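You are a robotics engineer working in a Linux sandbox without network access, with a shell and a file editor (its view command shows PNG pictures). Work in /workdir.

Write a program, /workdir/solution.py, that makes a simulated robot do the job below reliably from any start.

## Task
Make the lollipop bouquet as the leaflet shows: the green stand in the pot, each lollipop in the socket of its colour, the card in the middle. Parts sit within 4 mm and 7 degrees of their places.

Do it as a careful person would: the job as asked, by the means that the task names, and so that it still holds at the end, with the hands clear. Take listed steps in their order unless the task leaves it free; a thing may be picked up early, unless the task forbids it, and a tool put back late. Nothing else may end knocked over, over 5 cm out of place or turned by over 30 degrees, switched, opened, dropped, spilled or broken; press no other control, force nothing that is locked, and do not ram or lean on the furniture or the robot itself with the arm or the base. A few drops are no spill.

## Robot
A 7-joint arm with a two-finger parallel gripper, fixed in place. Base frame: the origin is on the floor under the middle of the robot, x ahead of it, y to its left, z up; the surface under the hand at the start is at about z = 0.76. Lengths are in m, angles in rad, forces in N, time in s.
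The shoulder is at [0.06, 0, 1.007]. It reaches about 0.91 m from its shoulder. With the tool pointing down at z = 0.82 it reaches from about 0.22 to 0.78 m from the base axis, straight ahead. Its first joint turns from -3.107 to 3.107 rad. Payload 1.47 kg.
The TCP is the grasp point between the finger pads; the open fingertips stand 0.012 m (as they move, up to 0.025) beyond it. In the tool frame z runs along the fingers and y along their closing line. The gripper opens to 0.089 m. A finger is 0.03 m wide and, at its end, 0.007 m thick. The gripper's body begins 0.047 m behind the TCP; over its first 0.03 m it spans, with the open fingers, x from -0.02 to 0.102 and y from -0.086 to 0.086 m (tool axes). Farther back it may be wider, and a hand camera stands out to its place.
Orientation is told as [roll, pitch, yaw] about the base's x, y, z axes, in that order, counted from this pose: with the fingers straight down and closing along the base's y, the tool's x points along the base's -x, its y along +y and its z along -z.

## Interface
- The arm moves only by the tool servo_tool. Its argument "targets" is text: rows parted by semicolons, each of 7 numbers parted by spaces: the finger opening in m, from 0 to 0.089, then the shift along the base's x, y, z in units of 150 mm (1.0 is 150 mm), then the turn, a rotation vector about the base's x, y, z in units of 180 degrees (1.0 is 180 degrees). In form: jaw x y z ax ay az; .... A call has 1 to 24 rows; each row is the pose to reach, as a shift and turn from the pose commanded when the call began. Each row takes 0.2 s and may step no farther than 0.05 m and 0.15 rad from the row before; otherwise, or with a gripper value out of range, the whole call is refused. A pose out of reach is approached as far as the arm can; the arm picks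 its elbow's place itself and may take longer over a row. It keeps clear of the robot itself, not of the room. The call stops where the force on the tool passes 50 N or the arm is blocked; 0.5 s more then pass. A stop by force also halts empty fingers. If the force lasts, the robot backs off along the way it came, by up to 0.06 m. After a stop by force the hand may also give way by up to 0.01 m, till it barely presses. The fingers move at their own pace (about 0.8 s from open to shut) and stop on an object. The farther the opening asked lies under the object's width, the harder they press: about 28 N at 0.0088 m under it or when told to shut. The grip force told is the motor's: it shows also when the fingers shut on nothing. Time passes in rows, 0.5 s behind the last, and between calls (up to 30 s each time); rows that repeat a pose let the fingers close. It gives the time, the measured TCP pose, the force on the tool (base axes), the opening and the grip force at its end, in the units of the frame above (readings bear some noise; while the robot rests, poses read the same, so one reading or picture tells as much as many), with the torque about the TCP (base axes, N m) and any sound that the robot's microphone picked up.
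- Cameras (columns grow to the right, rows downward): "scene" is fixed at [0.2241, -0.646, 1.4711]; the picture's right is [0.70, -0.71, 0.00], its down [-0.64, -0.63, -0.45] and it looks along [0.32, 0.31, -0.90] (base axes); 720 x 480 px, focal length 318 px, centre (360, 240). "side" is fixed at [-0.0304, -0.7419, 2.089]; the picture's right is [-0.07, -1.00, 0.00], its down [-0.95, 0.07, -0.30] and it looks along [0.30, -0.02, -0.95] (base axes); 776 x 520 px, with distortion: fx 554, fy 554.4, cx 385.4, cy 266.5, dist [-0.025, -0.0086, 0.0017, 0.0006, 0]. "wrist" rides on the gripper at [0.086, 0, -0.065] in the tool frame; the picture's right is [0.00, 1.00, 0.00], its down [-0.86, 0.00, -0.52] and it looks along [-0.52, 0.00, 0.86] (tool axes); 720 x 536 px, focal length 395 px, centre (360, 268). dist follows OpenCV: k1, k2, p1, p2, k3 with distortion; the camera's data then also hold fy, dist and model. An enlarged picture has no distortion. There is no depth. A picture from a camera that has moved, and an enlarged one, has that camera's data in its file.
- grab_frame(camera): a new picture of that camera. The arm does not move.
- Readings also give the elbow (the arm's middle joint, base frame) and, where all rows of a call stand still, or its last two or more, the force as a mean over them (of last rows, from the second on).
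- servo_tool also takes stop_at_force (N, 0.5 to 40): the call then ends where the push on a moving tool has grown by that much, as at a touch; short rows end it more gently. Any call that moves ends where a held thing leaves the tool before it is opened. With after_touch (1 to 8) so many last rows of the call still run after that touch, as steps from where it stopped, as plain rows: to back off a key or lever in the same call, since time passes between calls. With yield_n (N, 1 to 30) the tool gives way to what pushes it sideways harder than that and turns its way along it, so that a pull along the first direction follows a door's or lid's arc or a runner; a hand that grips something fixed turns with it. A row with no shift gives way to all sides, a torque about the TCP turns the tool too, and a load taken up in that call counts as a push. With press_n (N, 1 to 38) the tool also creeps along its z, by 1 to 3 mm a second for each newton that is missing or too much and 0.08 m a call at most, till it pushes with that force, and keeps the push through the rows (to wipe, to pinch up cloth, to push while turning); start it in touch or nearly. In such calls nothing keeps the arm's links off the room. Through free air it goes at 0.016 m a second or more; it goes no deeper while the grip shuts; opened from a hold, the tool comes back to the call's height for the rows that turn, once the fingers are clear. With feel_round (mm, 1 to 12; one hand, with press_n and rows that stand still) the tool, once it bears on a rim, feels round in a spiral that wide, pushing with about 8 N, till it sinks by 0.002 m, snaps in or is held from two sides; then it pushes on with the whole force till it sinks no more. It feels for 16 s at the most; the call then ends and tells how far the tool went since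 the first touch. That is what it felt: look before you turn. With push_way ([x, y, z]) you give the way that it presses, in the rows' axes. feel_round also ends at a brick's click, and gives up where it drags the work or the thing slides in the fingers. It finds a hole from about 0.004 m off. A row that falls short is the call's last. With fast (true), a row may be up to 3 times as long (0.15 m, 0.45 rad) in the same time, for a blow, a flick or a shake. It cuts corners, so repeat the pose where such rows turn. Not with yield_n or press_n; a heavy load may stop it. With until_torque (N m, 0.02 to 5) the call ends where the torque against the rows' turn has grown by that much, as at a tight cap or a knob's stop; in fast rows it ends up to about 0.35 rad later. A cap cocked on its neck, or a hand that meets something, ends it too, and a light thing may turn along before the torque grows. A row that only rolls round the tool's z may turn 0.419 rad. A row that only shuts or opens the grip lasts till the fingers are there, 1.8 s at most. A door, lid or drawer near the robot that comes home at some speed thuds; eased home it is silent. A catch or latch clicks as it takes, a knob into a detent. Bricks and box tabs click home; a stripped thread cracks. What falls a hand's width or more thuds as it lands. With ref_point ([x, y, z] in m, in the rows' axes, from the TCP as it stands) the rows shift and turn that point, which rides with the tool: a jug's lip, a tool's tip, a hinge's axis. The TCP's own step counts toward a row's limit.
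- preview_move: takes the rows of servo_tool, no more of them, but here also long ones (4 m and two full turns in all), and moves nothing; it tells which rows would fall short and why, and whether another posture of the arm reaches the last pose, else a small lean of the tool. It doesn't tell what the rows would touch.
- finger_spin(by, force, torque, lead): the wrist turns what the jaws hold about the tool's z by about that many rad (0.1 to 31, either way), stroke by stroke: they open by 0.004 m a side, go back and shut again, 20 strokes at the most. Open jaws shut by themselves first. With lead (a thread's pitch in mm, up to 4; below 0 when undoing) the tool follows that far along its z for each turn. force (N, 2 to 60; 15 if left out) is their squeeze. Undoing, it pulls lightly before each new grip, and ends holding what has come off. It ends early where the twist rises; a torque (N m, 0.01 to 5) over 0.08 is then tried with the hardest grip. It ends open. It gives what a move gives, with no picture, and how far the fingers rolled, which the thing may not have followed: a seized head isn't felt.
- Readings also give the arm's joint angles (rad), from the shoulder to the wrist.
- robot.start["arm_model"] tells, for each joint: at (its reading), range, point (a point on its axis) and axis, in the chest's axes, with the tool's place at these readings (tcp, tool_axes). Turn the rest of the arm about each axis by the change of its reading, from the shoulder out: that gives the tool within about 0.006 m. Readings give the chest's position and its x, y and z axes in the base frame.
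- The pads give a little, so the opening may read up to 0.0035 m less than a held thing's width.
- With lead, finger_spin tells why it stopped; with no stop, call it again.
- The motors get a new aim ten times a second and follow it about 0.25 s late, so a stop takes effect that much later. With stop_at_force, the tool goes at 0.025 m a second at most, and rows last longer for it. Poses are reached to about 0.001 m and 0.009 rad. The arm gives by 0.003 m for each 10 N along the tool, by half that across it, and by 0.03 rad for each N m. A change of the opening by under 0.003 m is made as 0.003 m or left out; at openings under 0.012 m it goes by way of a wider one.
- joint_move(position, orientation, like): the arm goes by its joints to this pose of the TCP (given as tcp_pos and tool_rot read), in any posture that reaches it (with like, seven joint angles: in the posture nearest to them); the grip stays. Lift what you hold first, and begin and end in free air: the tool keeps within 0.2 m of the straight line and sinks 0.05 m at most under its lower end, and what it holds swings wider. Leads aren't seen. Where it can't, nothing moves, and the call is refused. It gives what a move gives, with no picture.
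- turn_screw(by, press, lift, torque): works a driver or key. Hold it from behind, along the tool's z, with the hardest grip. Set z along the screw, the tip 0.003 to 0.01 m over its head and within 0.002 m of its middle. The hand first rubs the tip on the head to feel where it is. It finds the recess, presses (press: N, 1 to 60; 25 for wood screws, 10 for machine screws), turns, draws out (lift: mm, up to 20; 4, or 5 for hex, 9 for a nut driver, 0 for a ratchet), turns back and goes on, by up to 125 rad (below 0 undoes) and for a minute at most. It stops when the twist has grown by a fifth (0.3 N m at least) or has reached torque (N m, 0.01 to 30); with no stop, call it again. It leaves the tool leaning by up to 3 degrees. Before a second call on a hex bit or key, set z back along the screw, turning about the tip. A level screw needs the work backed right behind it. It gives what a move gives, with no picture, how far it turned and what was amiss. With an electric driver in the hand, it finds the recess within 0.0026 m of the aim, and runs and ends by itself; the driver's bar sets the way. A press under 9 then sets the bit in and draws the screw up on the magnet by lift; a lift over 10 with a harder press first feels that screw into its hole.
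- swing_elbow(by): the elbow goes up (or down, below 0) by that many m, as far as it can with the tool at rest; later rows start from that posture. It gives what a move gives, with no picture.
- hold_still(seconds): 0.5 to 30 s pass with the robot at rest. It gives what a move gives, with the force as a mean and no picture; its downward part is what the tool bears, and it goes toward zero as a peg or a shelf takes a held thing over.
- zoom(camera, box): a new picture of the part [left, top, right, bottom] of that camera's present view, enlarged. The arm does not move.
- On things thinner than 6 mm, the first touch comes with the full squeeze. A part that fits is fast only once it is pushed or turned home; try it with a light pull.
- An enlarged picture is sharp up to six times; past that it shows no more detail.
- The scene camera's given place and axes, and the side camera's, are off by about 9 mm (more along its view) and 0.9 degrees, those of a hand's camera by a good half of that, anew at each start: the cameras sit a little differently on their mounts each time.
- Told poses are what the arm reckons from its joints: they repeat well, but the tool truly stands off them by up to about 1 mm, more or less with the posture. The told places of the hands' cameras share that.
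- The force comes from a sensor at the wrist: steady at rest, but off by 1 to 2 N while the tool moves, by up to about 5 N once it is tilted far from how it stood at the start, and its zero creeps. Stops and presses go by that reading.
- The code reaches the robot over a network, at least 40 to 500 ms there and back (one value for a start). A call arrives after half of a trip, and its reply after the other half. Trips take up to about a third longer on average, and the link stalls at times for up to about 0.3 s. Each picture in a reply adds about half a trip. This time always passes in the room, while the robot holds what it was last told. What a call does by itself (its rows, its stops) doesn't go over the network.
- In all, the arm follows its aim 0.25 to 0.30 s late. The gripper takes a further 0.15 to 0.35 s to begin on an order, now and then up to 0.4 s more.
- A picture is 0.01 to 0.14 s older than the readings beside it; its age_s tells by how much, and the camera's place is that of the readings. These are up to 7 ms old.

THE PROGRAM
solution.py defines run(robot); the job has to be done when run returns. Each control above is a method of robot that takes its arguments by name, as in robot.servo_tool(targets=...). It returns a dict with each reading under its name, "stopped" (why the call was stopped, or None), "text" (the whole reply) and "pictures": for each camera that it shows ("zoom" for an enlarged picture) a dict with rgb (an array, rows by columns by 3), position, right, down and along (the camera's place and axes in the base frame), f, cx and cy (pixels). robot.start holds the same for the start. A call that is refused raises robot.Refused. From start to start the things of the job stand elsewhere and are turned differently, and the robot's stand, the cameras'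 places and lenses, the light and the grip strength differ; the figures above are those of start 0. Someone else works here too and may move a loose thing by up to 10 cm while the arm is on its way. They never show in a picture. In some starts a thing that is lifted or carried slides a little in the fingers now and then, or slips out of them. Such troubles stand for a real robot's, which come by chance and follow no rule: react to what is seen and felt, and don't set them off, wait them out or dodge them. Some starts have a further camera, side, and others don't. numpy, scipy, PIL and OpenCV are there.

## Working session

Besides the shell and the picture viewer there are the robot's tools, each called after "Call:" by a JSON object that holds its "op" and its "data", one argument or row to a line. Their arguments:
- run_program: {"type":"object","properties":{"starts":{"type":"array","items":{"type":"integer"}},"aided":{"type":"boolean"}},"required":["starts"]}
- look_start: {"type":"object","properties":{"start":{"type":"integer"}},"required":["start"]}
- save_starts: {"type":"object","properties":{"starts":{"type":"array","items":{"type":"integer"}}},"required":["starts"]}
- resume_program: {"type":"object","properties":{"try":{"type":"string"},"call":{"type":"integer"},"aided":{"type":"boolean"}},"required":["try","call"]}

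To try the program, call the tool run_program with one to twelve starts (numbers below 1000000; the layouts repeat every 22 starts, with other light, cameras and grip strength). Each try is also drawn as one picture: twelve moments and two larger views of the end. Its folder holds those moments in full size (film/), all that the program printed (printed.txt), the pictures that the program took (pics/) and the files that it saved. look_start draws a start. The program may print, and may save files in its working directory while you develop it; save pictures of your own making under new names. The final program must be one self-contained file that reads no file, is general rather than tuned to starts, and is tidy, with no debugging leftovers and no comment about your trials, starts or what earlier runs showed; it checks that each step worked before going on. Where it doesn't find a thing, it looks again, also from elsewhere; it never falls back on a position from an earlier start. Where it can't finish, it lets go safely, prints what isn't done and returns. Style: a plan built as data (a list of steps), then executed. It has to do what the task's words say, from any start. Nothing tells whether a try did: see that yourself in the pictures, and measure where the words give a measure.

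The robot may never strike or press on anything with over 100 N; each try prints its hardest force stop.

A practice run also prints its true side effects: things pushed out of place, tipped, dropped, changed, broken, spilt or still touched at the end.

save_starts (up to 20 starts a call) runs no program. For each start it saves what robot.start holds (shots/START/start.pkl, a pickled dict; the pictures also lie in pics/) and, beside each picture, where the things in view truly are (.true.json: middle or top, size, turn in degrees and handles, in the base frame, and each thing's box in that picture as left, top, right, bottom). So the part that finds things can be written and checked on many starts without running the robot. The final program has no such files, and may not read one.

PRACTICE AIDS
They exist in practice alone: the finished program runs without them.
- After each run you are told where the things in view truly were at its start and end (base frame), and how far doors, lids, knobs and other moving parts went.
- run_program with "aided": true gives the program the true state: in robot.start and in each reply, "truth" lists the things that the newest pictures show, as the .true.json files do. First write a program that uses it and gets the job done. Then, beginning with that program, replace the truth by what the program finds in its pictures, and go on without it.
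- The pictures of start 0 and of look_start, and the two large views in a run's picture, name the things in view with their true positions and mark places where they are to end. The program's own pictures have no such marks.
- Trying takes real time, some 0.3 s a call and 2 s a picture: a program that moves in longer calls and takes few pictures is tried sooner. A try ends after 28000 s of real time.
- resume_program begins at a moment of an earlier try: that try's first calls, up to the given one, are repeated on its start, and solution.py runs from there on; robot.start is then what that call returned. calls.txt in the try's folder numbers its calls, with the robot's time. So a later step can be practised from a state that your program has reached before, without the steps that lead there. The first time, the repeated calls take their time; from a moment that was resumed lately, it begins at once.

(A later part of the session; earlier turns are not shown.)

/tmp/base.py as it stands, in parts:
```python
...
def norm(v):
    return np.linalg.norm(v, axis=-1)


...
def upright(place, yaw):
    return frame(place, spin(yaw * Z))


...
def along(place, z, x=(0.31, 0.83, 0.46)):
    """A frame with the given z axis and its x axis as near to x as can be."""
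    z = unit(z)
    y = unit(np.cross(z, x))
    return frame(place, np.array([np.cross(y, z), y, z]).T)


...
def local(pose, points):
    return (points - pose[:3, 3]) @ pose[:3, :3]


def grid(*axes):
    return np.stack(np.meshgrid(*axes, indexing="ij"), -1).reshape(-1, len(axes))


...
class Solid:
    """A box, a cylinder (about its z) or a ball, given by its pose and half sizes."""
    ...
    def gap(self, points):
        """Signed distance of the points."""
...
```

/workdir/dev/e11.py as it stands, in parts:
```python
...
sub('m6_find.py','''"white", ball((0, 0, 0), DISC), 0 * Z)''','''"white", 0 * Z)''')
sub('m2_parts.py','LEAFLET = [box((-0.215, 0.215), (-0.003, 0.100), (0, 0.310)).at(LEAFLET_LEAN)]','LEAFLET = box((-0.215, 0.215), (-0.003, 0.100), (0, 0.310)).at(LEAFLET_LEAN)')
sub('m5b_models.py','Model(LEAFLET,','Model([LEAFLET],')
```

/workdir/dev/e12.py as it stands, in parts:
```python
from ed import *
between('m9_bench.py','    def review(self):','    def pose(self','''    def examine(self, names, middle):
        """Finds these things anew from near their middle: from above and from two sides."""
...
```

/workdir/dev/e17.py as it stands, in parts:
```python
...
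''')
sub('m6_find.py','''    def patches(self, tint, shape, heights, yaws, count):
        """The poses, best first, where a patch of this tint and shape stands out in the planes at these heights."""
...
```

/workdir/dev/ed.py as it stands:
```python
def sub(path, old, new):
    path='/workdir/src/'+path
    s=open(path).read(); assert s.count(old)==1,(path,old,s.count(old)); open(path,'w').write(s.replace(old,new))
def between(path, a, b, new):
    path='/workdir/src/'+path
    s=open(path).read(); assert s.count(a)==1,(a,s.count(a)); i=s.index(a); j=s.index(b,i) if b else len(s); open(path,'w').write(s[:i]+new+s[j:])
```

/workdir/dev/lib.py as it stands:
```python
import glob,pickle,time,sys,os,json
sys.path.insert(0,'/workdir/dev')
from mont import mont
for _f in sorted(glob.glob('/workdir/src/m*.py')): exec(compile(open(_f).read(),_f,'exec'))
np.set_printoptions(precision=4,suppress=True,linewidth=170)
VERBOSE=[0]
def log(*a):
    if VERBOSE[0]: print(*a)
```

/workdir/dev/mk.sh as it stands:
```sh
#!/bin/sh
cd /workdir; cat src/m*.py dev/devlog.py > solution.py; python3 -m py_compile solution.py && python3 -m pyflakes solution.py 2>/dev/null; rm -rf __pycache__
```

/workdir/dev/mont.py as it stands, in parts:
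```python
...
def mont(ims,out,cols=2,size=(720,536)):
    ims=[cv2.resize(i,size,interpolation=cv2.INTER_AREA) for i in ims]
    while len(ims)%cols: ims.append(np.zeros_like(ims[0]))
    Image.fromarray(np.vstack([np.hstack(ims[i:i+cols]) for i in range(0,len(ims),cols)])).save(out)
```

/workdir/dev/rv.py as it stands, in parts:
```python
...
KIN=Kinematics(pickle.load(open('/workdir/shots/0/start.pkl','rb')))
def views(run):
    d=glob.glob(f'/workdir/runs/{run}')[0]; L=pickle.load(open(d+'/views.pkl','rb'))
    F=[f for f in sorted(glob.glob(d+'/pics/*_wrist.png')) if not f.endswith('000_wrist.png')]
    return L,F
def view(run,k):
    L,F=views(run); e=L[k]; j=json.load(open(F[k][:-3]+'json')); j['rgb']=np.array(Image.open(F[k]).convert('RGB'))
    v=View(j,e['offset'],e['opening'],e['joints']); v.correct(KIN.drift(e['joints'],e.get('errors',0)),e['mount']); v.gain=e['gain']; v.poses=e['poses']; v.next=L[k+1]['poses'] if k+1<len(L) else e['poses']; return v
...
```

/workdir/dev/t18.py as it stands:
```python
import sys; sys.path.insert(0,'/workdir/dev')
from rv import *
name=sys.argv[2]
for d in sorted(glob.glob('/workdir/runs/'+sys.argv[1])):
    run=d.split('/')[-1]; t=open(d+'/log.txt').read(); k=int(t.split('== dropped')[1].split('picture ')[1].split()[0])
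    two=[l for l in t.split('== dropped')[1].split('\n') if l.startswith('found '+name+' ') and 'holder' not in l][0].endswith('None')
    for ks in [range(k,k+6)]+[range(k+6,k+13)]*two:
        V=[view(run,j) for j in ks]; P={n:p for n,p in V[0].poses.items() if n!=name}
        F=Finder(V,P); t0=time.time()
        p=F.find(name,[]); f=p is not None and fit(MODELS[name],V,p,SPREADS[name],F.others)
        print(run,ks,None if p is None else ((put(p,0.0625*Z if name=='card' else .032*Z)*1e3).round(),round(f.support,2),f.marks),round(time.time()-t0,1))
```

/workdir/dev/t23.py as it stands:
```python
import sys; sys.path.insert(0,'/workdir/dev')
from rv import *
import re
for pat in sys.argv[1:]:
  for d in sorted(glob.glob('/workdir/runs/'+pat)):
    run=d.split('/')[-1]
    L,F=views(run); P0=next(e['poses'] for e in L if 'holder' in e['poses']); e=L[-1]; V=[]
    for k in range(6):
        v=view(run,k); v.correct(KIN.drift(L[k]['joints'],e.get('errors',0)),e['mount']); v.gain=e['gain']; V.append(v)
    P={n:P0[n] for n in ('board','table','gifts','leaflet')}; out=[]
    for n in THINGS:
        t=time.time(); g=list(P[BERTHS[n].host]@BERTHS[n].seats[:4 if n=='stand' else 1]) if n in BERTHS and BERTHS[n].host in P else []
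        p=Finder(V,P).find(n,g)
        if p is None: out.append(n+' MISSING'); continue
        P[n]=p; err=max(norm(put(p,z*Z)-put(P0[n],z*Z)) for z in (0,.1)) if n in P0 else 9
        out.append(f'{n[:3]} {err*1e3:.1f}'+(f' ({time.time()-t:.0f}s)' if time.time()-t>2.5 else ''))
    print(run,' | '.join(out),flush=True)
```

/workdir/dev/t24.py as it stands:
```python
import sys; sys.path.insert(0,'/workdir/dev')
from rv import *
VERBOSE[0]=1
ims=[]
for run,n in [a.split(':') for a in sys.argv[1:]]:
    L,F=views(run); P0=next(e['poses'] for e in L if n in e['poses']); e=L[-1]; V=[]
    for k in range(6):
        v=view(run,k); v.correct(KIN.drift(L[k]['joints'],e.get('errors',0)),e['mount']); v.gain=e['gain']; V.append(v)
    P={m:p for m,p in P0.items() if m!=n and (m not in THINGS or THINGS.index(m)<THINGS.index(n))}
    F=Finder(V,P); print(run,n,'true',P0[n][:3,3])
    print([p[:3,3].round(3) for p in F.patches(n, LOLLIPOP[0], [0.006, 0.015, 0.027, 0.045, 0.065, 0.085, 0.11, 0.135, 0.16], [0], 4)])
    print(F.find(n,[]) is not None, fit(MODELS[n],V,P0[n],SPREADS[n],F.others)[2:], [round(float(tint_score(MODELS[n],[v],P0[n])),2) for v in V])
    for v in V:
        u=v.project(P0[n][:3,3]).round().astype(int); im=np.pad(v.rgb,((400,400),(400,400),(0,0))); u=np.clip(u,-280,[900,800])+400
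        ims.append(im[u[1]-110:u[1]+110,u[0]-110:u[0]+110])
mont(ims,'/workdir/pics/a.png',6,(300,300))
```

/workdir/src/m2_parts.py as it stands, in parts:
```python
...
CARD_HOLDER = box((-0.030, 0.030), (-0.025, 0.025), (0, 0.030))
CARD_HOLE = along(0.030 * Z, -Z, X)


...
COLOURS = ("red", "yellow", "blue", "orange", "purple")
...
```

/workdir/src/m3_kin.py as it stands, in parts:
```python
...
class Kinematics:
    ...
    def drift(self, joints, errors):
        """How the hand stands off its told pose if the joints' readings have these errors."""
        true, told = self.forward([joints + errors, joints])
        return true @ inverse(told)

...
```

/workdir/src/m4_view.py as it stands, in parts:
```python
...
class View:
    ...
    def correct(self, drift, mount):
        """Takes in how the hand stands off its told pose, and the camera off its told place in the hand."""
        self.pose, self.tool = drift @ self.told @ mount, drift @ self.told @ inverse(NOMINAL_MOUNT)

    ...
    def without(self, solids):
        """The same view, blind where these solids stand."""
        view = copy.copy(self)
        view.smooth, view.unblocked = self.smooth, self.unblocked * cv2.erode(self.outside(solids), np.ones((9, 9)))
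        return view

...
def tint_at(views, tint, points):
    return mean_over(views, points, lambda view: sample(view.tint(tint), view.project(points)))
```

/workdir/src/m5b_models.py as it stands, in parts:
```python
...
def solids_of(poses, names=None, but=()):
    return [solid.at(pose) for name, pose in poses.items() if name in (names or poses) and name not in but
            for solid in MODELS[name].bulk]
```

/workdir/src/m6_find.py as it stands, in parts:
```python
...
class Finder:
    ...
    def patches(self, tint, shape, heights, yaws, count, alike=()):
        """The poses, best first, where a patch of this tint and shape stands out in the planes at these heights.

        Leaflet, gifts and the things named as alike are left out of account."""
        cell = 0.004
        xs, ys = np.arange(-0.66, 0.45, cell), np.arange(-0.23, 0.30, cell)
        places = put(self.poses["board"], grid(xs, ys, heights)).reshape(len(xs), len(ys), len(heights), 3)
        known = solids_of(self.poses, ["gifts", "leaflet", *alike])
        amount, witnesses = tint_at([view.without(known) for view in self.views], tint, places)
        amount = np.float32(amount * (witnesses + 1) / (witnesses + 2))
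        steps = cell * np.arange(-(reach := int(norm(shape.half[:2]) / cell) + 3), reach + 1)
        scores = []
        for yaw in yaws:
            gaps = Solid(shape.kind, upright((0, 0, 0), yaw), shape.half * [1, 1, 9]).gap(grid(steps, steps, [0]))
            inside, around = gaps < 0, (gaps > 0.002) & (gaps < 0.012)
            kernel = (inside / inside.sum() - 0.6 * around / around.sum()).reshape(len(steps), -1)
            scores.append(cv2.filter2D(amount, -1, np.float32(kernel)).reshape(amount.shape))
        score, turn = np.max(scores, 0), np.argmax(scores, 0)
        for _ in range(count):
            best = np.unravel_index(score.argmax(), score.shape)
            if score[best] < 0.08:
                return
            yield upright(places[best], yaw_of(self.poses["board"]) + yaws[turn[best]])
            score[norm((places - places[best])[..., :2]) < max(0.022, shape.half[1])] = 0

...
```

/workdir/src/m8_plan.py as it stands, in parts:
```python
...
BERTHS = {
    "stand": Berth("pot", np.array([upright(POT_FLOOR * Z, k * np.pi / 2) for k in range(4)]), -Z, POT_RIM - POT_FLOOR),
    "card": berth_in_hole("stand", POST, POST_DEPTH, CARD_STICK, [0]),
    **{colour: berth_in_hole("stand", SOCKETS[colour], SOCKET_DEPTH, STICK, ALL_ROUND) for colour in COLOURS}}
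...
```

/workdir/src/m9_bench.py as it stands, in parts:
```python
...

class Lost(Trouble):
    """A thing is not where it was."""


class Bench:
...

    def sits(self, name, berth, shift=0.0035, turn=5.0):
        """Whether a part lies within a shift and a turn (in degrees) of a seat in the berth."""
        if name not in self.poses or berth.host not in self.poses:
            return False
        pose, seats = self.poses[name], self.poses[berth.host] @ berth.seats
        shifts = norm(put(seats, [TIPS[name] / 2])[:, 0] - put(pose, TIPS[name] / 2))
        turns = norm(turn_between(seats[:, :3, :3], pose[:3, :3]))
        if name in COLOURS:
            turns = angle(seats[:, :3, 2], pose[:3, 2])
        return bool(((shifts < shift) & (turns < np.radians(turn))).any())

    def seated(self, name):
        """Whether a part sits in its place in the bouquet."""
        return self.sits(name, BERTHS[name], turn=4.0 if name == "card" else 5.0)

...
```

```bash
cd /workdir && rm -f pics/a.png; python3 dev/t24.py 018_start28:yellow; grep -n "found yellow" runs/018_start28/log.txt
```

```text
018_start28 yellow true [ 0.781  -0.346   0.7755]
[array([ 0.769, -0.334,  0.784]), array([ 0.245, -0.617,  0.796]), array([ 0.751, -0.317,  0.814]), array([ 0.747, -0.34 ,  0.904])]
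  guesses [0.79, 0.72, 0.57, 0.38, 0.31, 0.3, 0.12, 0.03]
  find yellow 0.56 148 0.91
  find yellow 0.57 239 0.93
  find yellow 0.58 69 0.58
True (np.float32(0.8802107), 244) [0.67, 1.0, 0.0, 0.0, 0.0, 0.0]
61:found yellow [-367.1  163.3    6.7]
746:found yellow [ 28.7 -24.8 165.9]
863:found yellow [ 28.7 -25.  166. ]
```

```bash
cd /workdir && rm -f pics/a.png; python3 - <<'E'
import sys; sys.path.insert(0,'/workdir/dev')
from rv import *
run='018_start28'; n='yellow'
L,F=views(run); P0=next(e['poses'] for e in L if n in e['poses']); e=L[-1]; V=[]; ims=[]
print(local(P0['table'],P0[n][:3,3]))
for k in range(2):
    v=view(run,k); v.correct(KIN.drift(L[k]['joints'],e.get('errors',0)),e['mount']); v.gain=e['gain']; V.append(v)
    m=v.without(solids_of(P0,['gifts','leaflet'])).unblocked
    ims.append(np.uint8(v.rgb*(0.4+0.6*m[...,None])))
mont(ims,'/workdir/pics/a.png',2,(720,536))
E
```

```text
[-0.3444  0.1424  0.0067]
```

View /workdir/pics/a.png

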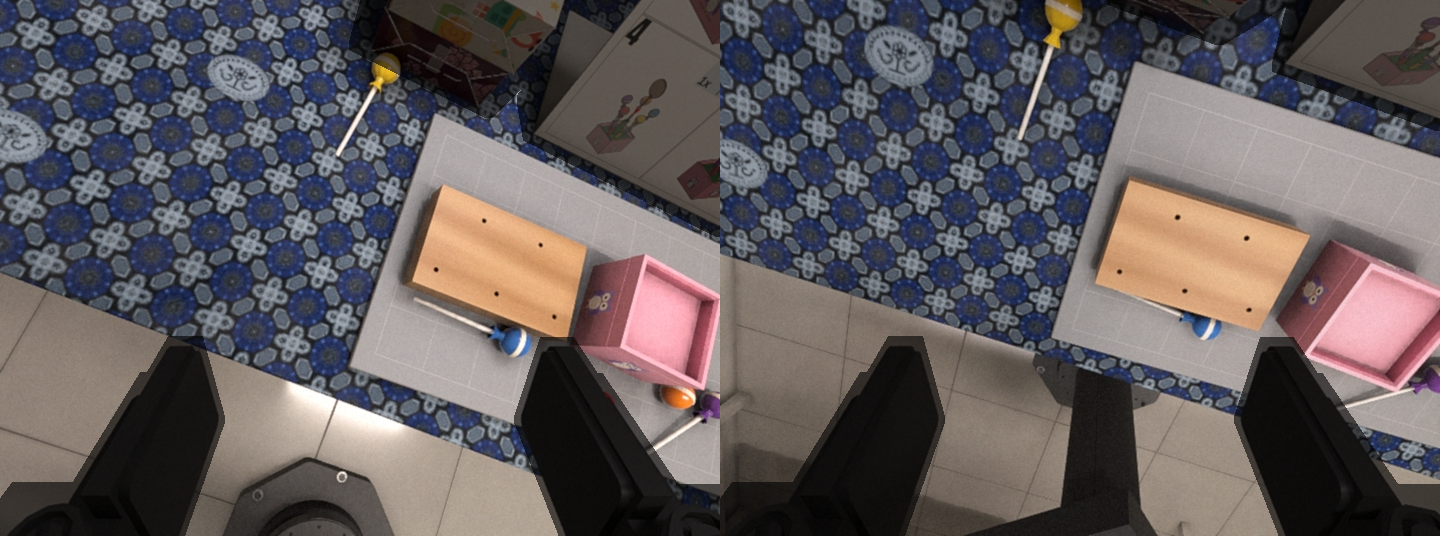

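```bash
cd /workdir/dev && cat > e18.py <<'E'
from ed import *
between('m6_find.py','''        known = solids_of(self.poses, ["gifts", "leaflet", *alike])''','''        for _ in range(count):''','''        reach = int(norm(shape.half[:2]) / cell) + 3
        offsets = cell * grid(*[np.arange(-reach, reach + 1)] * 2, [0]).reshape(2 * reach + 1, -1, 3)
        kernels = []
        for yaw in yaws:
            gaps = Solid(shape.kind, upright((0, 0, 0), yaw), shape.half * [1, 1, 9]).gap(offsets)
            inside, around = gaps < 0, (gaps > 0.002) & (gaps < 0.012)
            kernels.append(np.float32(inside / inside.sum() - 0.6 * around / around.sum()))

        def prominence(views):
            amount, witnesses = tint_at(views, tint, places)
            amount = np.float32(amount * (witnesses + 1) / (witnesses + 2))
            return np.array([cv2.filter2D(amount, -1, kernel).reshape(amount.shape) for kernel in kernels])

        known = solids_of(self.poses, ["gifts", "leaflet", *alike])
        scores = np.minimum(prominence(self.views), 3 * prominence([view.without(known) for view in self.views]))
        score, turn = scores.max(0), scores.argmax(0)
''')
sub('m6_find.py','''Leaflet, gifts and the things named as alike are left out of account.''','''Patches that show only on the leaflet, the gifts or the things named as alike do not count.''')
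E
python3 e18.py; cd /workdir; (python3 dev/t23.py '022*' '021_start[147]' > /tmp/a.txt &  python3 dev/t23.py '020*' '018*' > /tmp/b.txt; wait); cat /tmp/a.txt /tmp/b.txt | sed 's/ 0\.0//g'
```

```text
022_start0 hol | car | pot | sta (4s) | car | red | yel | blu | ora | pur
022_start10 hol | car | pot | sta (6s) | car (5s) | red | yel | blu | ora | pur
022_start11 hol | car | pot | sta (4s) | car 230.9 (4s) | red (3s) | yel | blu | ora | pur
022_start2 hol | car | pot | sta (4s) | car | red | yel | blu | ora | pur
022_start5 hol | car | pot | sta (7s) | car | red | yel | blu | ora | pur
022_start6 hol | car | pot | sta (5s) | car | red | yel | blu 0.1 | ora | pur
022_start8 hol | car | pot | sta (4s) | car | red | yel | blu | ora | pur
022_start9 hol | car | pot | sta (4s) | car | red | yel | blu | ora | pur
021_start1 hol | car | pot | sta (5s) | car | red | yel | blu | ora | pur
021_start4 hol | car | pot | sta (4s) | car | red | yel | blu 9000.0 | ora | pur
021_start7 hol | car | pot | sta (4s) | car | red | yel | blu | ora | pur
020_start22 hol | car | pot | sta (5s) | car | red | yel | blu | ora | pur
020_start26 hol | car | pot | sta (7s) | car | red | yel | blu 9000.0 | ora | pur
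020_start27 hol | car | pot | sta (6s) | car | red | yel 9000.0 | blu | ora | pur
020_start30 hol | car | pot | sta (9s) | car (4s) | red | yel | blue MISSING | ora | pur
020_start47 hol | car | pot | sta (9s) | car (4s) | red | yel | blu | ora | pur
020_start69 hol | car | pot | sta (8s) | car | red | yel | blu | ora | pur
018_start23 hol | car | pot | sta (4s) | car | red | yel | blu | ora | pur
018_start25 hol | car | pot | sta (5s) | car | red | yel | blu | ora | pur
018_start28 hol | car | pot | sta (9s) | car | red | yel | blu | ora | pur 0.1
018_start3 hol | car | pot | sta (8s) | car | red | yel | blu | ora | pur
018_start47 hol | car | pot | sta (7s) | car | red | yel | blu | ora | pur
018_start9 hol | car | pot | sta (3s) | car | red | yel | blu | ora | pur
```

```bash
cd /workdir && (python3 dev/t18.py '022*' card > /tmp/a.txt & python3 dev/t18.py '021*' card > /tmp/b.txt; wait); cat /tmp/a.txt /tmp/b.txt
```

```text
022_start0 range(67, 73) (array([ 355., -717.,  785.]), np.float32(0.69), 462) 20.7
022_start10 range(36, 42) (array([ 189., -967.,  761.]), np.float32(0.92), 74) 9.0
022_start11 range(42, 48) (array([ 366., -706.,  785.]), np.float32(0.74), 427) 21.2
022_start2 range(30, 36) (array([ 300., -751.,  801.]), np.float32(0.77), 442) 22.1
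022_start5 range(30, 36) (array([ 158., -869.,  774.]), np.float32(0.81), 316) 5.3
022_start6 range(30, 36) (array([ 355., -785.,  786.]), np.float32(0.65), 283) 18.1
022_start8 range(30, 36) (array([ 238., -702.,  867.]), np.float32(0.77), 217) 0.8
022_start9 range(30, 36) (array([717., 123., 775.]), np.float32(0.73), 409) 16.5
022_start9 range(36, 43) (array([717., 124., 774.]), np.float32(0.77), 422) 17.1
021_start0 range(17, 23) (array([ 330., -833.,  774.]), np.float32(0.78), 191) 17.5
021_start0 range(23, 30) (array([ 332., -841.,  771.]), np.float32(0.82), 281) 4.6
021_start1 range(17, 23) (array([ 292., -784.,  792.]), np.float32(0.77), 412) 16.9
021_start2 range(17, 23) (array([ 324., -745.,  796.]), np.float32(0.75), 445) 22.0
021_start2 range(23, 30) (array([ 324., -745.,  796.]), np.float32(0.73), 392) 16.8
021_start4 range(24, 30) (array([ 322., -856.,  766.]), np.float32(0.87), 221) 5.0
021_start7 range(39, 45) (array([ 166., -778.,  867.]), np.float32(0.81), 210) 0.6
021_start8 range(17, 23) (array([ 285., -743.,  827.]), np.float32(0.62), 236) 15.9
021_start8 range(23, 30) (array([ 305., -774.,  785.]), np.float32(0.83), 221) 5.5
```

```bash
cd /workdir/dev && cat > e19.py <<'E'
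from ed import *
sub('m9_bench.py','''        return self.sits(name, BERTHS[name], turn=4.0 if name == "card" else 5.0)''','''        return self.sits(name, BERTHS[name], *SEATED[name])''')
sub('m9_bench.py','''    def sits(self, name, berth, shift=0.0035, turn=5.0):''','''    def sits(self, name, berth, shift, turn):''')
sub('m9_bench.py','''

class Lost(Trouble):''','''
# How far from its seat a part may be seen, in metres and degrees; a lollipop this near can only be in its socket.
SEATED = {"stand": (0.0035, 5.0), "card": (0.0035, 3.5), **dict.fromkeys(COLOURS, (0.005, 6.0))}


class Lost(Trouble):''')
sub('m2_parts.py','''CARD_HOLE = along(0.030 * Z, -Z, X)
''','')
E
python3 e19.py; cd ..; grep -n "CARD_HOLE\|\.sits(" src/*.py; sh dev/mk.sh
```

```text
src/m9_bench.py:128:        if was_seated and self.sits(name, BERTHS[name], 0.006, 6):
src/m9_bench.py:144:        return self.sits(name, BERTHS[name], *SEATED[name])
src/m9b_work.py:149:                return self.bench.sits(self.part, berth, 0.012, 20)
src/m9b_work.py:153:            if self.bench.sits(self.part, berth, 0.0045, 6):
```

Call:
{"op": "run_program", "data": {
  "starts": [51,53,45,48,54,55,50,46]
}}

```text
start 51: the program ran to its end; ended at 453 s after 279 calls; force stops 0; side effects: none; picture: runs/023_start51/film.png
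truly, at the start (base frame, m): pink flower pot middle [0.239, -0.686, 0.802], turned 87.0 degrees; green stand middle [0.112, -0.574, 0.801], turned 11.0 degrees; red lollipop middle [0.264, -0.564, 0.778], turned 116.0 degrees; yellow lollipop middle [0.309, -0.347, 0.773], turned 89.0 degrees; blue lollipop middle [0.538, -0.499, 0.775], turned -129.0 degrees; orange lollipop middle [0.33, -0.456, 0.778], turned -176.0 degrees; purple lollipop middle [0.306, -0.279, 0.764], turned -79.0 degrees; round greeting card middle [0.167, -0.776, 0.867], turned -135.0 degrees; grey work board middle [0.294, -0.562, 0.764], turned -135.0 degrees; card holder middle [0.166, -0.774, 0.784], turned -135.0 degrees; lollipop holder middle [0.428, -0.428, 0.784], turned -135.0 degrees
truly, at the end (base frame, m): pink flower pot middle [0.239, -0.686, 0.802], turned 87.0 degrees; green stand middle [0.239, -0.685, 0.851], turned -93.0 degrees; red lollipop middle [0.196, -0.682, 0.888], turned 79.0 degrees; yellow lollipop middle [0.224, -0.725, 0.888], turned 158.0 degrees; blue lollipop middle [0.272, -0.713, 0.888], turned -17.0 degrees; orange lollipop middle [0.275, -0.662, 0.888], turned -105.0 degrees; purple lollipop middle [0.229, -0.644, 0.888], turned -48.0 degrees; round greeting card middle [0.239, -0.685, 0.917], turned -93.0 degrees; card holder middle [0.167, -0.774, 0.784], turned -135.0 degrees; leaflet middle [0.449, -0.788, 0.893], turned -135.0 degrees; grey work board middle [0.294, -0.562, 0.764], turned -135.0 degrees
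Trouble with the green stand in the pot: the stand cannot be brought to its place as it is held.
The bouquet is done.

start 53: the program ran to its end; ended at 604 s after 331 calls; force stops 0; side effects: none; picture: runs/023_start53/film.png
truly, at the start (base frame, m): pink flower pot middle [0.496, 0.197, 0.802], turned 146.0 degrees; green stand middle [0.656, 0.112, 0.801], turned -33.0 degrees; red lollipop middle [0.395, 0.121, 0.774], turned 70.0 degrees; yellow lollipop middle [0.378, 0.222, 0.788], turned -131.0 degrees; blue lollipop middle [0.526, 0.431, 0.794], turned 15.0 degrees; orange lollipop middle [0.331, 0.237, 0.778], turned 52.0 degrees; purple lollipop middle [0.338, 0.499, 0.769], turned -28.0 degrees; round greeting card middle [0.741, 0.061, 0.867], turned -45.0 degrees; grey work board middle [0.527, 0.188, 0.764], turned -45.0 degrees; lollipop holder middle [0.392, 0.322, 0.784], turned -45.0 degrees; card holder middle [0.739, 0.06, 0.784], turned -45.0 degrees
truly, at the end (base frame, m): pink flower pot middle [0.497, 0.197, 0.802], turned 146.0 degrees; green stand middle [0.497, 0.197, 0.851], turned -34.0 degrees; red lollipop middle [0.473, 0.161, 0.888], turned -27.0 degrees; yellow lollipop middle [0.523, 0.163, 0.888], turned -72.0 degrees; blue lollipop middle [0.537, 0.212, 0.888], turned 137.0 degrees; orange lollipop middle [0.495, 0.24, 0.888], turned 16.0 degrees; purple lollipop middle [0.456, 0.209, 0.888], turned 122.0 degrees; round greeting card middle [0.497, 0.197, 0.917], turned -34.0 degrees; grey work board middle [0.527, 0.188, 0.764], turned -45.0 degrees; lollipop holder middle [0.392, 0.322, 0.784], turned -45.0 degrees; leaflet middle [0.753, 0.343, 0.893], turned -45.0 degrees
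truly, parts that move: upper blank right front tab turns from 90 (shut) to 0 (open) degrees: -0 at the start, -0 to -0 on the way, -0 at the end; lower blank right front tab turns from 90 (shut) to 0 (open) degrees: -0 at the start, -0 to -0 on the way, -0 at the end
The bouquet is done.

start 45: the program ran to its end; ended at 684 s after 327 calls; force stops 0; side effects: none; picture: runs/023_start45/film.png
truly, at the start (base frame, m): pink flower pot middle [0.362, -0.569, 0.802], turned 127.0 degrees; green stand middle [0.141, -0.674, 0.801], turned 106.0 degrees; red lollipop middle [0.522, -0.28, 0.774], turned 148.0 degrees; yellow lollipop middle [0.254, -0.529, 0.777], turned 31.0 degrees; blue lollipop middle [0.427, -0.47, 0.778], turned 41.0 degrees; orange lollipop middle [0.296, -0.468, 0.777], turned -147.0 degrees; purple lollipop middle [0.628, -0.407, 0.774], turned -45.0 degrees; round greeting card middle [0.247, -0.768, 0.867], turned -135.0 degrees
truly, at the end (base frame, m): pink flower pot middle [0.362, -0.569, 0.802], turned 127.0 degrees; green stand middle [0.361, -0.569, 0.851], turned -143.0 degrees; red lollipop middle [0.336, -0.534, 0.888], turned 149.0 degrees; yellow lollipop middle [0.32, -0.583, 0.888], turned 119.0 degrees; blue lollipop middle [0.362, -0.612, 0.888], turned 149.0 degrees; orange lollipop middle [0.402, -0.582, 0.888], turned -23.0 degrees; purple lollipop middle [0.386, -0.534, 0.888], turned -69.0 degrees; round greeting card middle [0.361, -0.569, 0.917], turned -143.0 degrees; grey work board middle [0.373, -0.554, 0.764], turned -135.0 degrees; lollipop holder middle [0.507, -0.419, 0.784], turned -135.0 degrees; leaflet middle [0.545, -0.746, 0.893], turned -135.0 degrees; card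 holder middle [0.246, -0.765, 0.784], turned -135.0 degrees
Trouble with the yellow lollipop within reach: the yellow is not where it was.
The bouquet is done.

start 48: the program ran to its end; ended at 656 s after 348 calls; force stops 0; side effects: none; picture: runs/023_start48/film.png
truly, at the start (base frame, m): pink flower pot middle [0.417, -0.488, 0.802], turned -68.0 degrees; green stand middle [0.245, -0.683, 0.801], turned 101.0 degrees; red lollipop middle [0.691, -0.213, 0.769], turned -173.0 degrees; yellow lollipop middle [0.597, -0.277, 0.777], turned -61.0 degrees; blue lollipop middle [0.382, -0.591, 0.778], turned -126.0 degrees; orange lollipop middle [0.519, -0.288, 0.773], turned -172.0 degrees; purple lollipop middle [0.518, -0.544, 0.778], turned 163.0 degrees; round greeting card middle [0.344, -0.741, 0.867], turned -135.0 degrees
truly, at the end (base frame, m): pink flower pot middle [0.417, -0.488, 0.802], turned -68.0 degrees; green stand middle [0.418, -0.488, 0.851], turned -158.0 degrees; red lollipop middle [0.401, -0.448, 0.888], turned 179.0 degrees; yellow lollipop middle [0.375, -0.492, 0.888], turned 118.0 degrees; blue lollipop middle [0.408, -0.53, 0.888], turned -15.0 degrees; orange lollipop middle [0.454, -0.511, 0.888], turned -26.0 degrees; purple lollipop middle [0.45, -0.459, 0.888], turned -162.0 degrees; round greeting card middle [0.417, -0.488, 0.917], turned -158.0 degrees; grey work board middle [0.47, -0.527, 0.764], turned -135.0 degrees; lollipop holder middle [0.605, -0.392, 0.784], turned -135.0 degrees
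Trouble with the green stand in the pot: the stand is not where it was.
Trouble with the purple lollipop in its socket: the purple left the fingers.
The bouquet is done.

start 54: the program ran to its end; ended at 1102 s after 590 calls; force stops 0; side effects: none; picture: runs/023_start54/film.png
truly, at the start (base frame, m): pink flower pot middle [0.34, -0.641, 0.802], turned -35.0 degrees; green stand middle [0.35, -0.442, 0.801], turned -47.0 degrees; red lollipop middle [0.617, -0.421, 0.778], turned 145.0 degrees; yellow lollipop middle [0.311, -0.514, 0.781], turned -7.0 degrees; blue lollipop middle [0.515, -0.283, 0.778], turned -99.0 degrees; orange lollipop middle [0.416, -0.333, 0.775], turned 21.0 degrees; purple lollipop middle [0.436, -0.577, 0.778], turned -140.0 degrees; round greeting card middle [0.273, -0.741, 0.867], turned -135.0 degrees; grey work board middle [0.4, -0.527, 0.764], turned -135.0 degrees; lollipop holder middle [0.534, -0.392, 0.784], turned -135.0 degrees
truly, at the end (base frame, m): pink flower pot middle [0.34, -0.641, 0.802], turned -35.0 degrees; green stand middle [0.34, -0.642, 0.851], turned -125.0 degrees; red lollipop middle [0.305, -0.617, 0.888], turned 98.0 degrees; yellow lollipop middle [0.307, -0.668, 0.888], turned -57.0 degrees; blue lollipop middle [0.354, -0.683, 0.888], turned 44.0 degrees; orange lollipop middle [0.383, -0.641, 0.888], turned -44.0 degrees; purple lollipop middle [0.353, -0.601, 0.888], turned -28.0 degrees; round greeting card middle [0.34, -0.642, 0.917], turned 10.0 degrees; card holder middle [0.272, -0.739, 0.784], turned -135.0 degrees; grey work board middle [0.4, -0.527, 0.764], turned -135.0 degrees; leaflet middle [0.587, -0.726, 0.893], turned -135.0 degrees
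truly, parts that move: upper blank right front tab turns from 90 (shut) to 0 (open) degrees: -0 at the start, -0 to -0 on the way, -0 at the end
Trouble with the card facing the red lollipop: no grasp was found.
Trouble with the card facing the red lollipop: no grasp was found.
Trouble with the card facing the red lollipop: no grasp was found.
Trouble with the card facing the red lollipop: no grasp was found.
Trouble with the card facing the red lollipop: no grasp was found.
Trouble with the card facing the red lollipop: no grasp was found.
Trouble with the card facing the red lollipop: no grasp was found.
Trouble with the card facing the red lollipop: no grasp was found.
Trouble with the card facing the red lollipop: no grasp was found.
Trouble with the card facing the red lollipop: no grasp was found.
Trouble with the card facing the red lollipop: no grasp was found.
Not done: the card facing the red lollipop.

start 55: the program ran to its end; ended at 583 s after 301 calls; force stops 0; side effects: none; picture: runs/023_start55/film.png
truly, at the start (base frame, m): pink flower pot middle [0.368, -0.486, 0.802], turned 133.0 degrees; green stand middle [0.219, -0.65, 0.801], turned -118.0 degrees; red lollipop middle [0.62, -0.413, 0.795], turned -95.0 degrees; yellow lollipop middle [0.51, -0.454, 0.778], turned -100.0 degrees; blue lollipop middle [0.426, -0.405, 0.778], turned 78.0 degrees; orange lollipop middle [0.273, -0.535, 0.778], turned -162.0 degrees; purple lollipop middle [0.501, -0.235, 0.773], turned -95.0 degrees; round greeting card middle [0.308, -0.706, 0.867], turned -135.0 degrees; lollipop holder middle [0.569, -0.357, 0.784], turned -135.0 degrees; grey work board middle [0.435, -0.491, 0.764], turned -135.0 degrees
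truly, at the end (base frame, m): pink flower pot middle [0.369, -0.486, 0.802], turned 133.0 degrees; green stand middle [0.369, -0.486, 0.851], turned -137.0 degrees; red lollipop middle [0.34, -0.454, 0.888], turned -90.0 degrees; yellow lollipop middle [0.33, -0.504, 0.888], turned 67.0 degrees; blue lollipop middle [0.374, -0.528, 0.888], turned 120.0 degrees; orange lollipop middle [0.411, -0.494, 0.888], turned -8.0 degrees; purple lollipop middle [0.39, -0.448, 0.888], turned -62.0 degrees; round greeting card middle [0.369, -0.486, 0.917], turned -137.0 degrees; grey work board middle [0.435, -0.491, 0.764], turned -135.0 degrees; lollipop holder middle [0.569, -0.357, 0.784], turned -135.0 degrees; card holder middle [0.308, -0.702, 0.784], turned -135.0 degrees
The bouquet is done.

start 50: the program ran to its end; ended at 590 s after 341 calls; force stops 0; side effects: none; picture: runs/023_start50/film.png
truly, at the start (base frame, m): pink flower pot middle [0.425, -0.485, 0.802], turned 132.0 degrees; green stand middle [0.214, -0.607, 0.801], turned -8.0 degrees; red lollipop middle [0.328, -0.382, 0.773], turned 57.0 degrees; yellow lollipop middle [0.75, -0.311, 0.769], turned 39.0 degrees; blue lollipop middle [0.497, -0.317, 0.778], turned 128.0 degrees; orange lollipop middle [0.352, -0.547, 0.778], turned -157.0 degrees; purple lollipop middle [0.296, -0.498, 0.778], turned 4.0 degrees; round greeting card middle [0.291, -0.724, 0.867], turned -133.0 degrees
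truly, at the end (base frame, m): pink flower pot middle [0.425, -0.485, 0.802], turned 132.0 degrees; green stand middle [0.426, -0.485, 0.851], turned -138.0 degrees; red lollipop middle [0.397, -0.453, 0.888], turned -56.0 degrees; yellow lollipop middle [0.387, -0.503, 0.888], turned 125.0 degrees; blue lollipop middle [0.43, -0.528, 0.888], turned 167.0 degrees; orange lollipop middle [0.468, -0.494, 0.888], turned 11.0 degrees; purple lollipop middle [0.447, -0.448, 0.888], turned -35.0 degrees; round greeting card middle [0.426, -0.486, 0.917], turned -138.0 degrees; grey work board middle [0.41, -0.505, 0.764], turned -133.0 degrees; lollipop holder middle [0.54, -0.366, 0.784], turned -133.0 degrees; leaflet middle [0.583, -0.714, 0.893], turned -134.0 degrees
truly, parts that move: upper blank right front tab turns from 90 (shut) to 0 (open) degrees: -0 at the start, -0 to -0 on the way, -0 at the end; lower blank right front tab turns from 90 (shut) to 0 (open) degrees: -0 at the start, -0 to -0 on the way, -0 at the end
The bouquet is done.

start 46: the program ran to its end; ended at 577 s after 345 calls; force stops 0; side effects: none; picture: runs/023_start46/film.png
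truly, at the start (base frame, m): pink flower pot middle [0.354, -0.529, 0.802], turned -32.0 degrees; green stand middle [0.203, -0.564, 0.801], turned -173.0 degrees; red lollipop middle [0.678, -0.328, 0.769], turned -134.0 degrees; yellow lollipop middle [0.376, -0.374, 0.778], turned -66.0 degrees; blue lollipop middle [0.469, -0.546, 0.778], turned -59.0 degrees; orange lollipop middle [0.643, -0.411, 0.778], turned 103.0 degrees; purple lollipop middle [0.48, -0.318, 0.778], turned -78.0 degrees; round greeting card middle [0.273, -0.741, 0.867], turned -135.0 degrees; lollipop holder middle [0.534, -0.392, 0.784], turned -135.0 degrees; grey work board middle [0.4, -0.527, 0.764], turned -135.0 degrees
truly, at the end (base frame, m): pink flower pot middle [0.354, -0.529, 0.802], turned -32.0 degrees; green stand middle [0.354, -0.529, 0.851], turned -122.0 degrees; red lollipop middle [0.317, -0.506, 0.888], turned 155.0 degrees; yellow lollipop middle [0.321, -0.557, 0.888], turned 87.0 degrees; blue lollipop middle [0.371, -0.568, 0.888], turned 107.0 degrees; orange lollipop middle [0.397, -0.525, 0.888], turned -28.0 degrees; purple lollipop middle [0.364, -0.487, 0.888], turned -83.0 degrees; round greeting card middle [0.354, -0.529, 0.917], turned -121.0 degrees; grey work board middle [0.4, -0.527, 0.764], turned -135.0 degrees; lollipop holder middle [0.534, -0.392, 0.784], turned -135.0 degrees; card holder middle [0.273, -0.739, 0.784], turned -135.0 degrees
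truly, parts that move: upper blank right front tab turns from 90 (shut) to 0 (open) degrees: -0 at the start, -0 to -0 on the way, -0 at the end; lower blank right front tab turns from 90 (shut) to 0 (open) degrees: -0 at the start, -0 to -0 on the way, -0 at the end
Trouble with the blue lollipop in its socket: the blue left the fingers.
The bouquet is done.
```

```bash
cd /workdir && python3 dev/sum.py '023*'; grep -n "== carry card" runs/023_start54/log.txt; awk '/== carry card/{f=1} f' runs/023_start54/log.txt | grep -v "^    \.\|track\|jump off" | head -120 | cut -c1-170
```

```text
023_start45  | yellow>board h1 0.61/1.69 turned14.1 SHORT4.1 refit:yellow,0.42,79 !the yellow is not where it was | orange>board h0 1.0/3.52 ok | stand>pot h1 1.0/3.88 ok | yellow>stand h0 1.0/3.78 ok | blue>stand h0 0.31/2.82 ok | orange>stand h0 1.0/3.51 refused refused refused ok | red>stand h0 0.11/1.72 ok | purple>stand h0 0.31/1.42 ok | card>stand h1 1.0/3.08 ok | turn -36.5
023_start46  | stand>pot h1 1.0/3.95 ok | red>stand h0 1.0/3.87 ok | yellow>stand h0 1.0/3.66 ok | purple>stand h0 1.0/3.85 ok | blue>board h1 0.9/2.38 SLIP@237.9 !the blue left the fingers | orange>board h0 0.51/2.9 ok moved:orange,5.0 | blue>board h1 0.6/2.06 ok | orange>stand h0 1.0/3.51 ok | blue>stand h0 0.96/3.12 ok | card>stand h1 1.0/3.19 ok | turn -33.5
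023_start48  | stand>pot h1 1.0/3.74 refit:stand,0.14,248 !the stand is not where it was | stand>pot h1 1.0/3.88 ok | red>stand h0 1.0/3.9 turned8.9 ok | yellow>stand h0 0.94/3.6 ok | blue>stand h0 1.0/3.86 ok | orange>stand h0 1.0/3.69 ok | purple>stand h0 0.34/3.07 route-8 SLIP@361.5 !the purple left the fingers | purple>board h0 0.5/-0.13 route-26 turned6.6 ok | purple>stand h0 1.0/3.89 ok | card>stand h1 1.0/3.16 ok | turn -36.1
023_start50  | blue>board h0 0.3/0.63 ok | orange>board h1 0.27/2.0 ok moved:orange,4.8 | stand>pot h1 1.0/3.8 ok | blue>stand h0 1.0/3.92 ok | orange>stand h0 1.0/3.69 ok | purple>stand h0 0.73/2.96 ok | red>board h0 1.0/3.67 ok | yellow>board h0 0.72/0.63 ok | red>stand h0 1.0/3.49 ok | yellow>stand h0 1.0/3.72 ok | card>stand h1 1.0/3.04 ok | turn -29.1
023_start51  | stand>pot h1 1.0/3.63 turned9.6 !the stand cannot be brought to its place as it is held ok | stand>pot h1 1.0/3.61 ok | red>stand h0 1.0/3.75 ok | yellow>stand h0 1.0/3.15 refit:stand,0.0,1 ok | blue>stand h0 0.15/2.78 refit:stand,0.96,2 ok | orange>stand h0 1.0/3.41 ok | purple>stand h0 1.0/3.66 ok | card>stand h1 0.66/2.17 refit:stand,0.0,1 ok | turn 23.3
023_start53  | blue>board h1 0.61/0.85 ok | stand>pot h1 1.0/3.87 ok | red>stand h0 0.46/3.17 ok | blue>stand h0 1.0/3.92 refit:stand,0.96,20 ok | yellow>board h0 0.33/0.04 turned4.1 ok moved:yellow,4.7 | orange>stand h0 0.15/1.39 ok | purple>board h0 0.98/1.46 ok | yellow>stand h0 0.85/3.37 SHORT32.1 ok | purple>stand h0 1.0/3.88 ok | card>stand h1 1.0/3.08 ok | turn -29.9
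023_start54  | yellow>board h0 0.13/2.52 ok | stand>pot h1 1.0/3.7 ok | yellow>stand h0 0.97/3.85 ok | blue>stand h0 1.0/3.53 ok | orange>stand h0 0.39/2.36 ok | purple>stand h0 1.0/3.9 ok | red>board h0 0.63/1.3 ok | red>stand h0 1.0/3.84 ok | card>stand h1 1.0/2.69 refit:stand,0.0,1 refit:stand,0.0,1 ok | turn 67.6 !no grasp was found !no grasp was found !no grasp was found !no grasp was found !no grasp was found !no grasp was found !no grasp was found !no grasp was found !no grasp was found !no grasp was found !no grasp was found
023_start55  | blue>board h1 0.35/1.96 turned4.4 ok | stand>pot h1 1.0/3.95 ok | red>stand h0 0.13/3.07 ok | blue>stand h0 0.87/3.54 refit:stand,0.86,24 ok | orange>stand h0 1.0/3.45 ok | purple>stand h0 1.0/3.03 ok | yellow>board h0 0.57/1.09 route-10 route-10 ok | yellow>stand h0 1.0/3.81 ok | card>stand h1 1.0/3.08 ok | turn -36.3
560:== carry card stand 1 0.02 1.0 2.69
== carry card stand 1 0.02 1.0 2.69
route 2 [32. 34.] 0 0.06 3
  picture 66
  refit card 0.87 64 [ 0.8 -1.4  0.7] [-0.3 -0.3  0.1]
  picture 67
  refit card 0.8 54 [0.  0.1 0.1] [-0.2 -0.   0.2]
  picture 68
  refit card 0.83 53 [ 0.1 -0.   0.1] [-0.1  0.  -0.4]
  picture 69
  held card 0.91 49 at [-49.9   0.  -14.6] tip [83.  -0.1 65. ] turn [ 0.   1.1 -0. ]
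route 3 [39. 14.] 0.12 0 3
  picture 70
  held card 0.93 98 at [-50.    0.  -14.6] tip [83.  -0.1 64.9] turn [-0.   0.1  0. ]
  refit stand 0.0 1 [ 0. -0. -0.] [-0.  0. -0.]
  picture 71
  held card 0.92 98 at [-49.6   0.1 -14.6] tip [83.  -0.1 65.7] turn [ 0.  -0.3 -0. ]
  refit stand 0.0 1 [ 0. -0. -0.] [-0.  0. -0.]
push card short -2.2 [-0.3  0.8  0.1]
  picture 72
  held card 0.87 24 at [-49.5   0.2 -14.6] tip [83.8 -0.1 64.3] turn [ 0.   0.6 -0.1]
  refit stand 0.82 73 [-0.5  0.4 -0.2] [-0.  -0.   0.1]
  seat card [0.6 0.9 2. ] [-0.7  0.5  0.2]
route 2 [12. 47.] 0.025 0.12 5
  picture 73
route 10 [47. 47.] 0 0 4
  picture 74
route 10 [47. 47.] 0 0 2
  picture 75
  find pot 0.76 333 0.83
found pot [123.6  39.8   1.7]
  find stand 0.75 460 0.55
found stand [123.4  40.   51.4]
  find card 0.39 246 0.63
  find card 0.34 275 0.65
  find card 0.42 275 0.41
  find card 0.25 270 0.47
  find card 0.35 269 0.65
  find card 0.32 294 0.6
  find card 0.25 290 0.44
  find card 0.44 250 0.63
  find card 0.42 281 0.65
  find card 0.33 275 0.47
  find card 0.45 253 0.5
  find card 0.4 307 0.6
  find card 0.23 282 0.56
  find card 0.8 258 0.7
found card [122.8  40.4 211.8]
  find red 0.76 229 0.94
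found red [133.5 -16.6 165.6]
  find yellow 0.76 224 1.0
found yellow [180.3  33.5 166.1]
  find blue 0.81 178 0.94
found blue [148.6  91.9 165.5]
  find orange 0.82 181 0.91
found orange [ 81.3  79.3 166.2]
  find purple 0.78 209 1.0
found purple [ 72.   13.2 165.4]
  seat card [-0.  -0.3  0.1] [ 0.1  0.2 67.6]
== turn 67.6 0.4 0 1.4
route 1 [47. 47.] 0 0 2
  picture 76
  refit card 0.7 91 [ 0.2 -0.1  0. ] [-0.1  0.   0.2]
  picture 77
  refit card 0.69 89 [ 0.3  0.1 -0. ] [-0.  -0.  -0.1]
  picture 78
  refit card 0.66 87 [ 0.5 -0.1 -0.1] [-0.2 -0.   0.6]
route 3 [27. 47.] 0.05 0.06 5
  picture 79
route 10 [47. 47.] 0 0 4
  picture 80
route 10 [47. 47.] 0 0 2
  picture 81
  find pot 0.78 342 0.85
found pot [123.6  39.7   1.2]
  find stand 0.81 460 0.58
found stand [124.   40.2  50.8]
  find card 0.83 258 0.56
found card [124.3  40.4 211.7]
  find red 0.78 228 0.94
found red [134.1 -16.6 165.1]
  find yellow 0.74 234 1.0
found yellow [180.9  33.6 165.7]
  find blue 0.85 172 0.94
found blue [149.1  92.5 164.5]
  find orange 0.8 184 0.95
found orange [ 81.7  79.7 165.5]
  find purple 0.78 207 1.0
found purple [ 72.4  13.4 164.8]
  seat card [ 0.5 -0.3 -0.3] [ 0.1 -0.1 44.3]
Traceback (most recent call last):
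  File "solution.py", line 1952, in execute
    step.action(hand, step.part, tries[step])
    ~~~~~~~~~~~^^^^^^^^^^^^^^^^^^^^^^^^^^^^^^
  File "solution.py", line 1928, in turn_card
    raise Trouble("no grasp was found")
<run_path>.Trouble: no grasp was found

route 10 [47. 47.] 0 0 1
  picture 82
route 10 [47. 47.] 0 0 2
  picture 83
route 10 [47. 47.] 0 0 1
  picture 84
route 6 [47. 43.] 0 0 1
  picture 85
route 6 [43. 47.] 0 0 2
  picture 86
route 10 [47. 47.] 0 0 1
  picture 87
  find holder 0.89 469 1.0
found holder [-190.     0.1   -0.1]
  find card holder 0.86 114 1.0
found card holder [240.   60.6   0.4]
  find pot 0.77 452 0.84
found pot [122.9  39.6   0.4]
  find stand 0.78 590 0.74
found stand [123.2  40.1  50.2]
  find card 0.7 245 0.48
  find card 0.48 230 0.46
  find card 0.7 245 0.48
```

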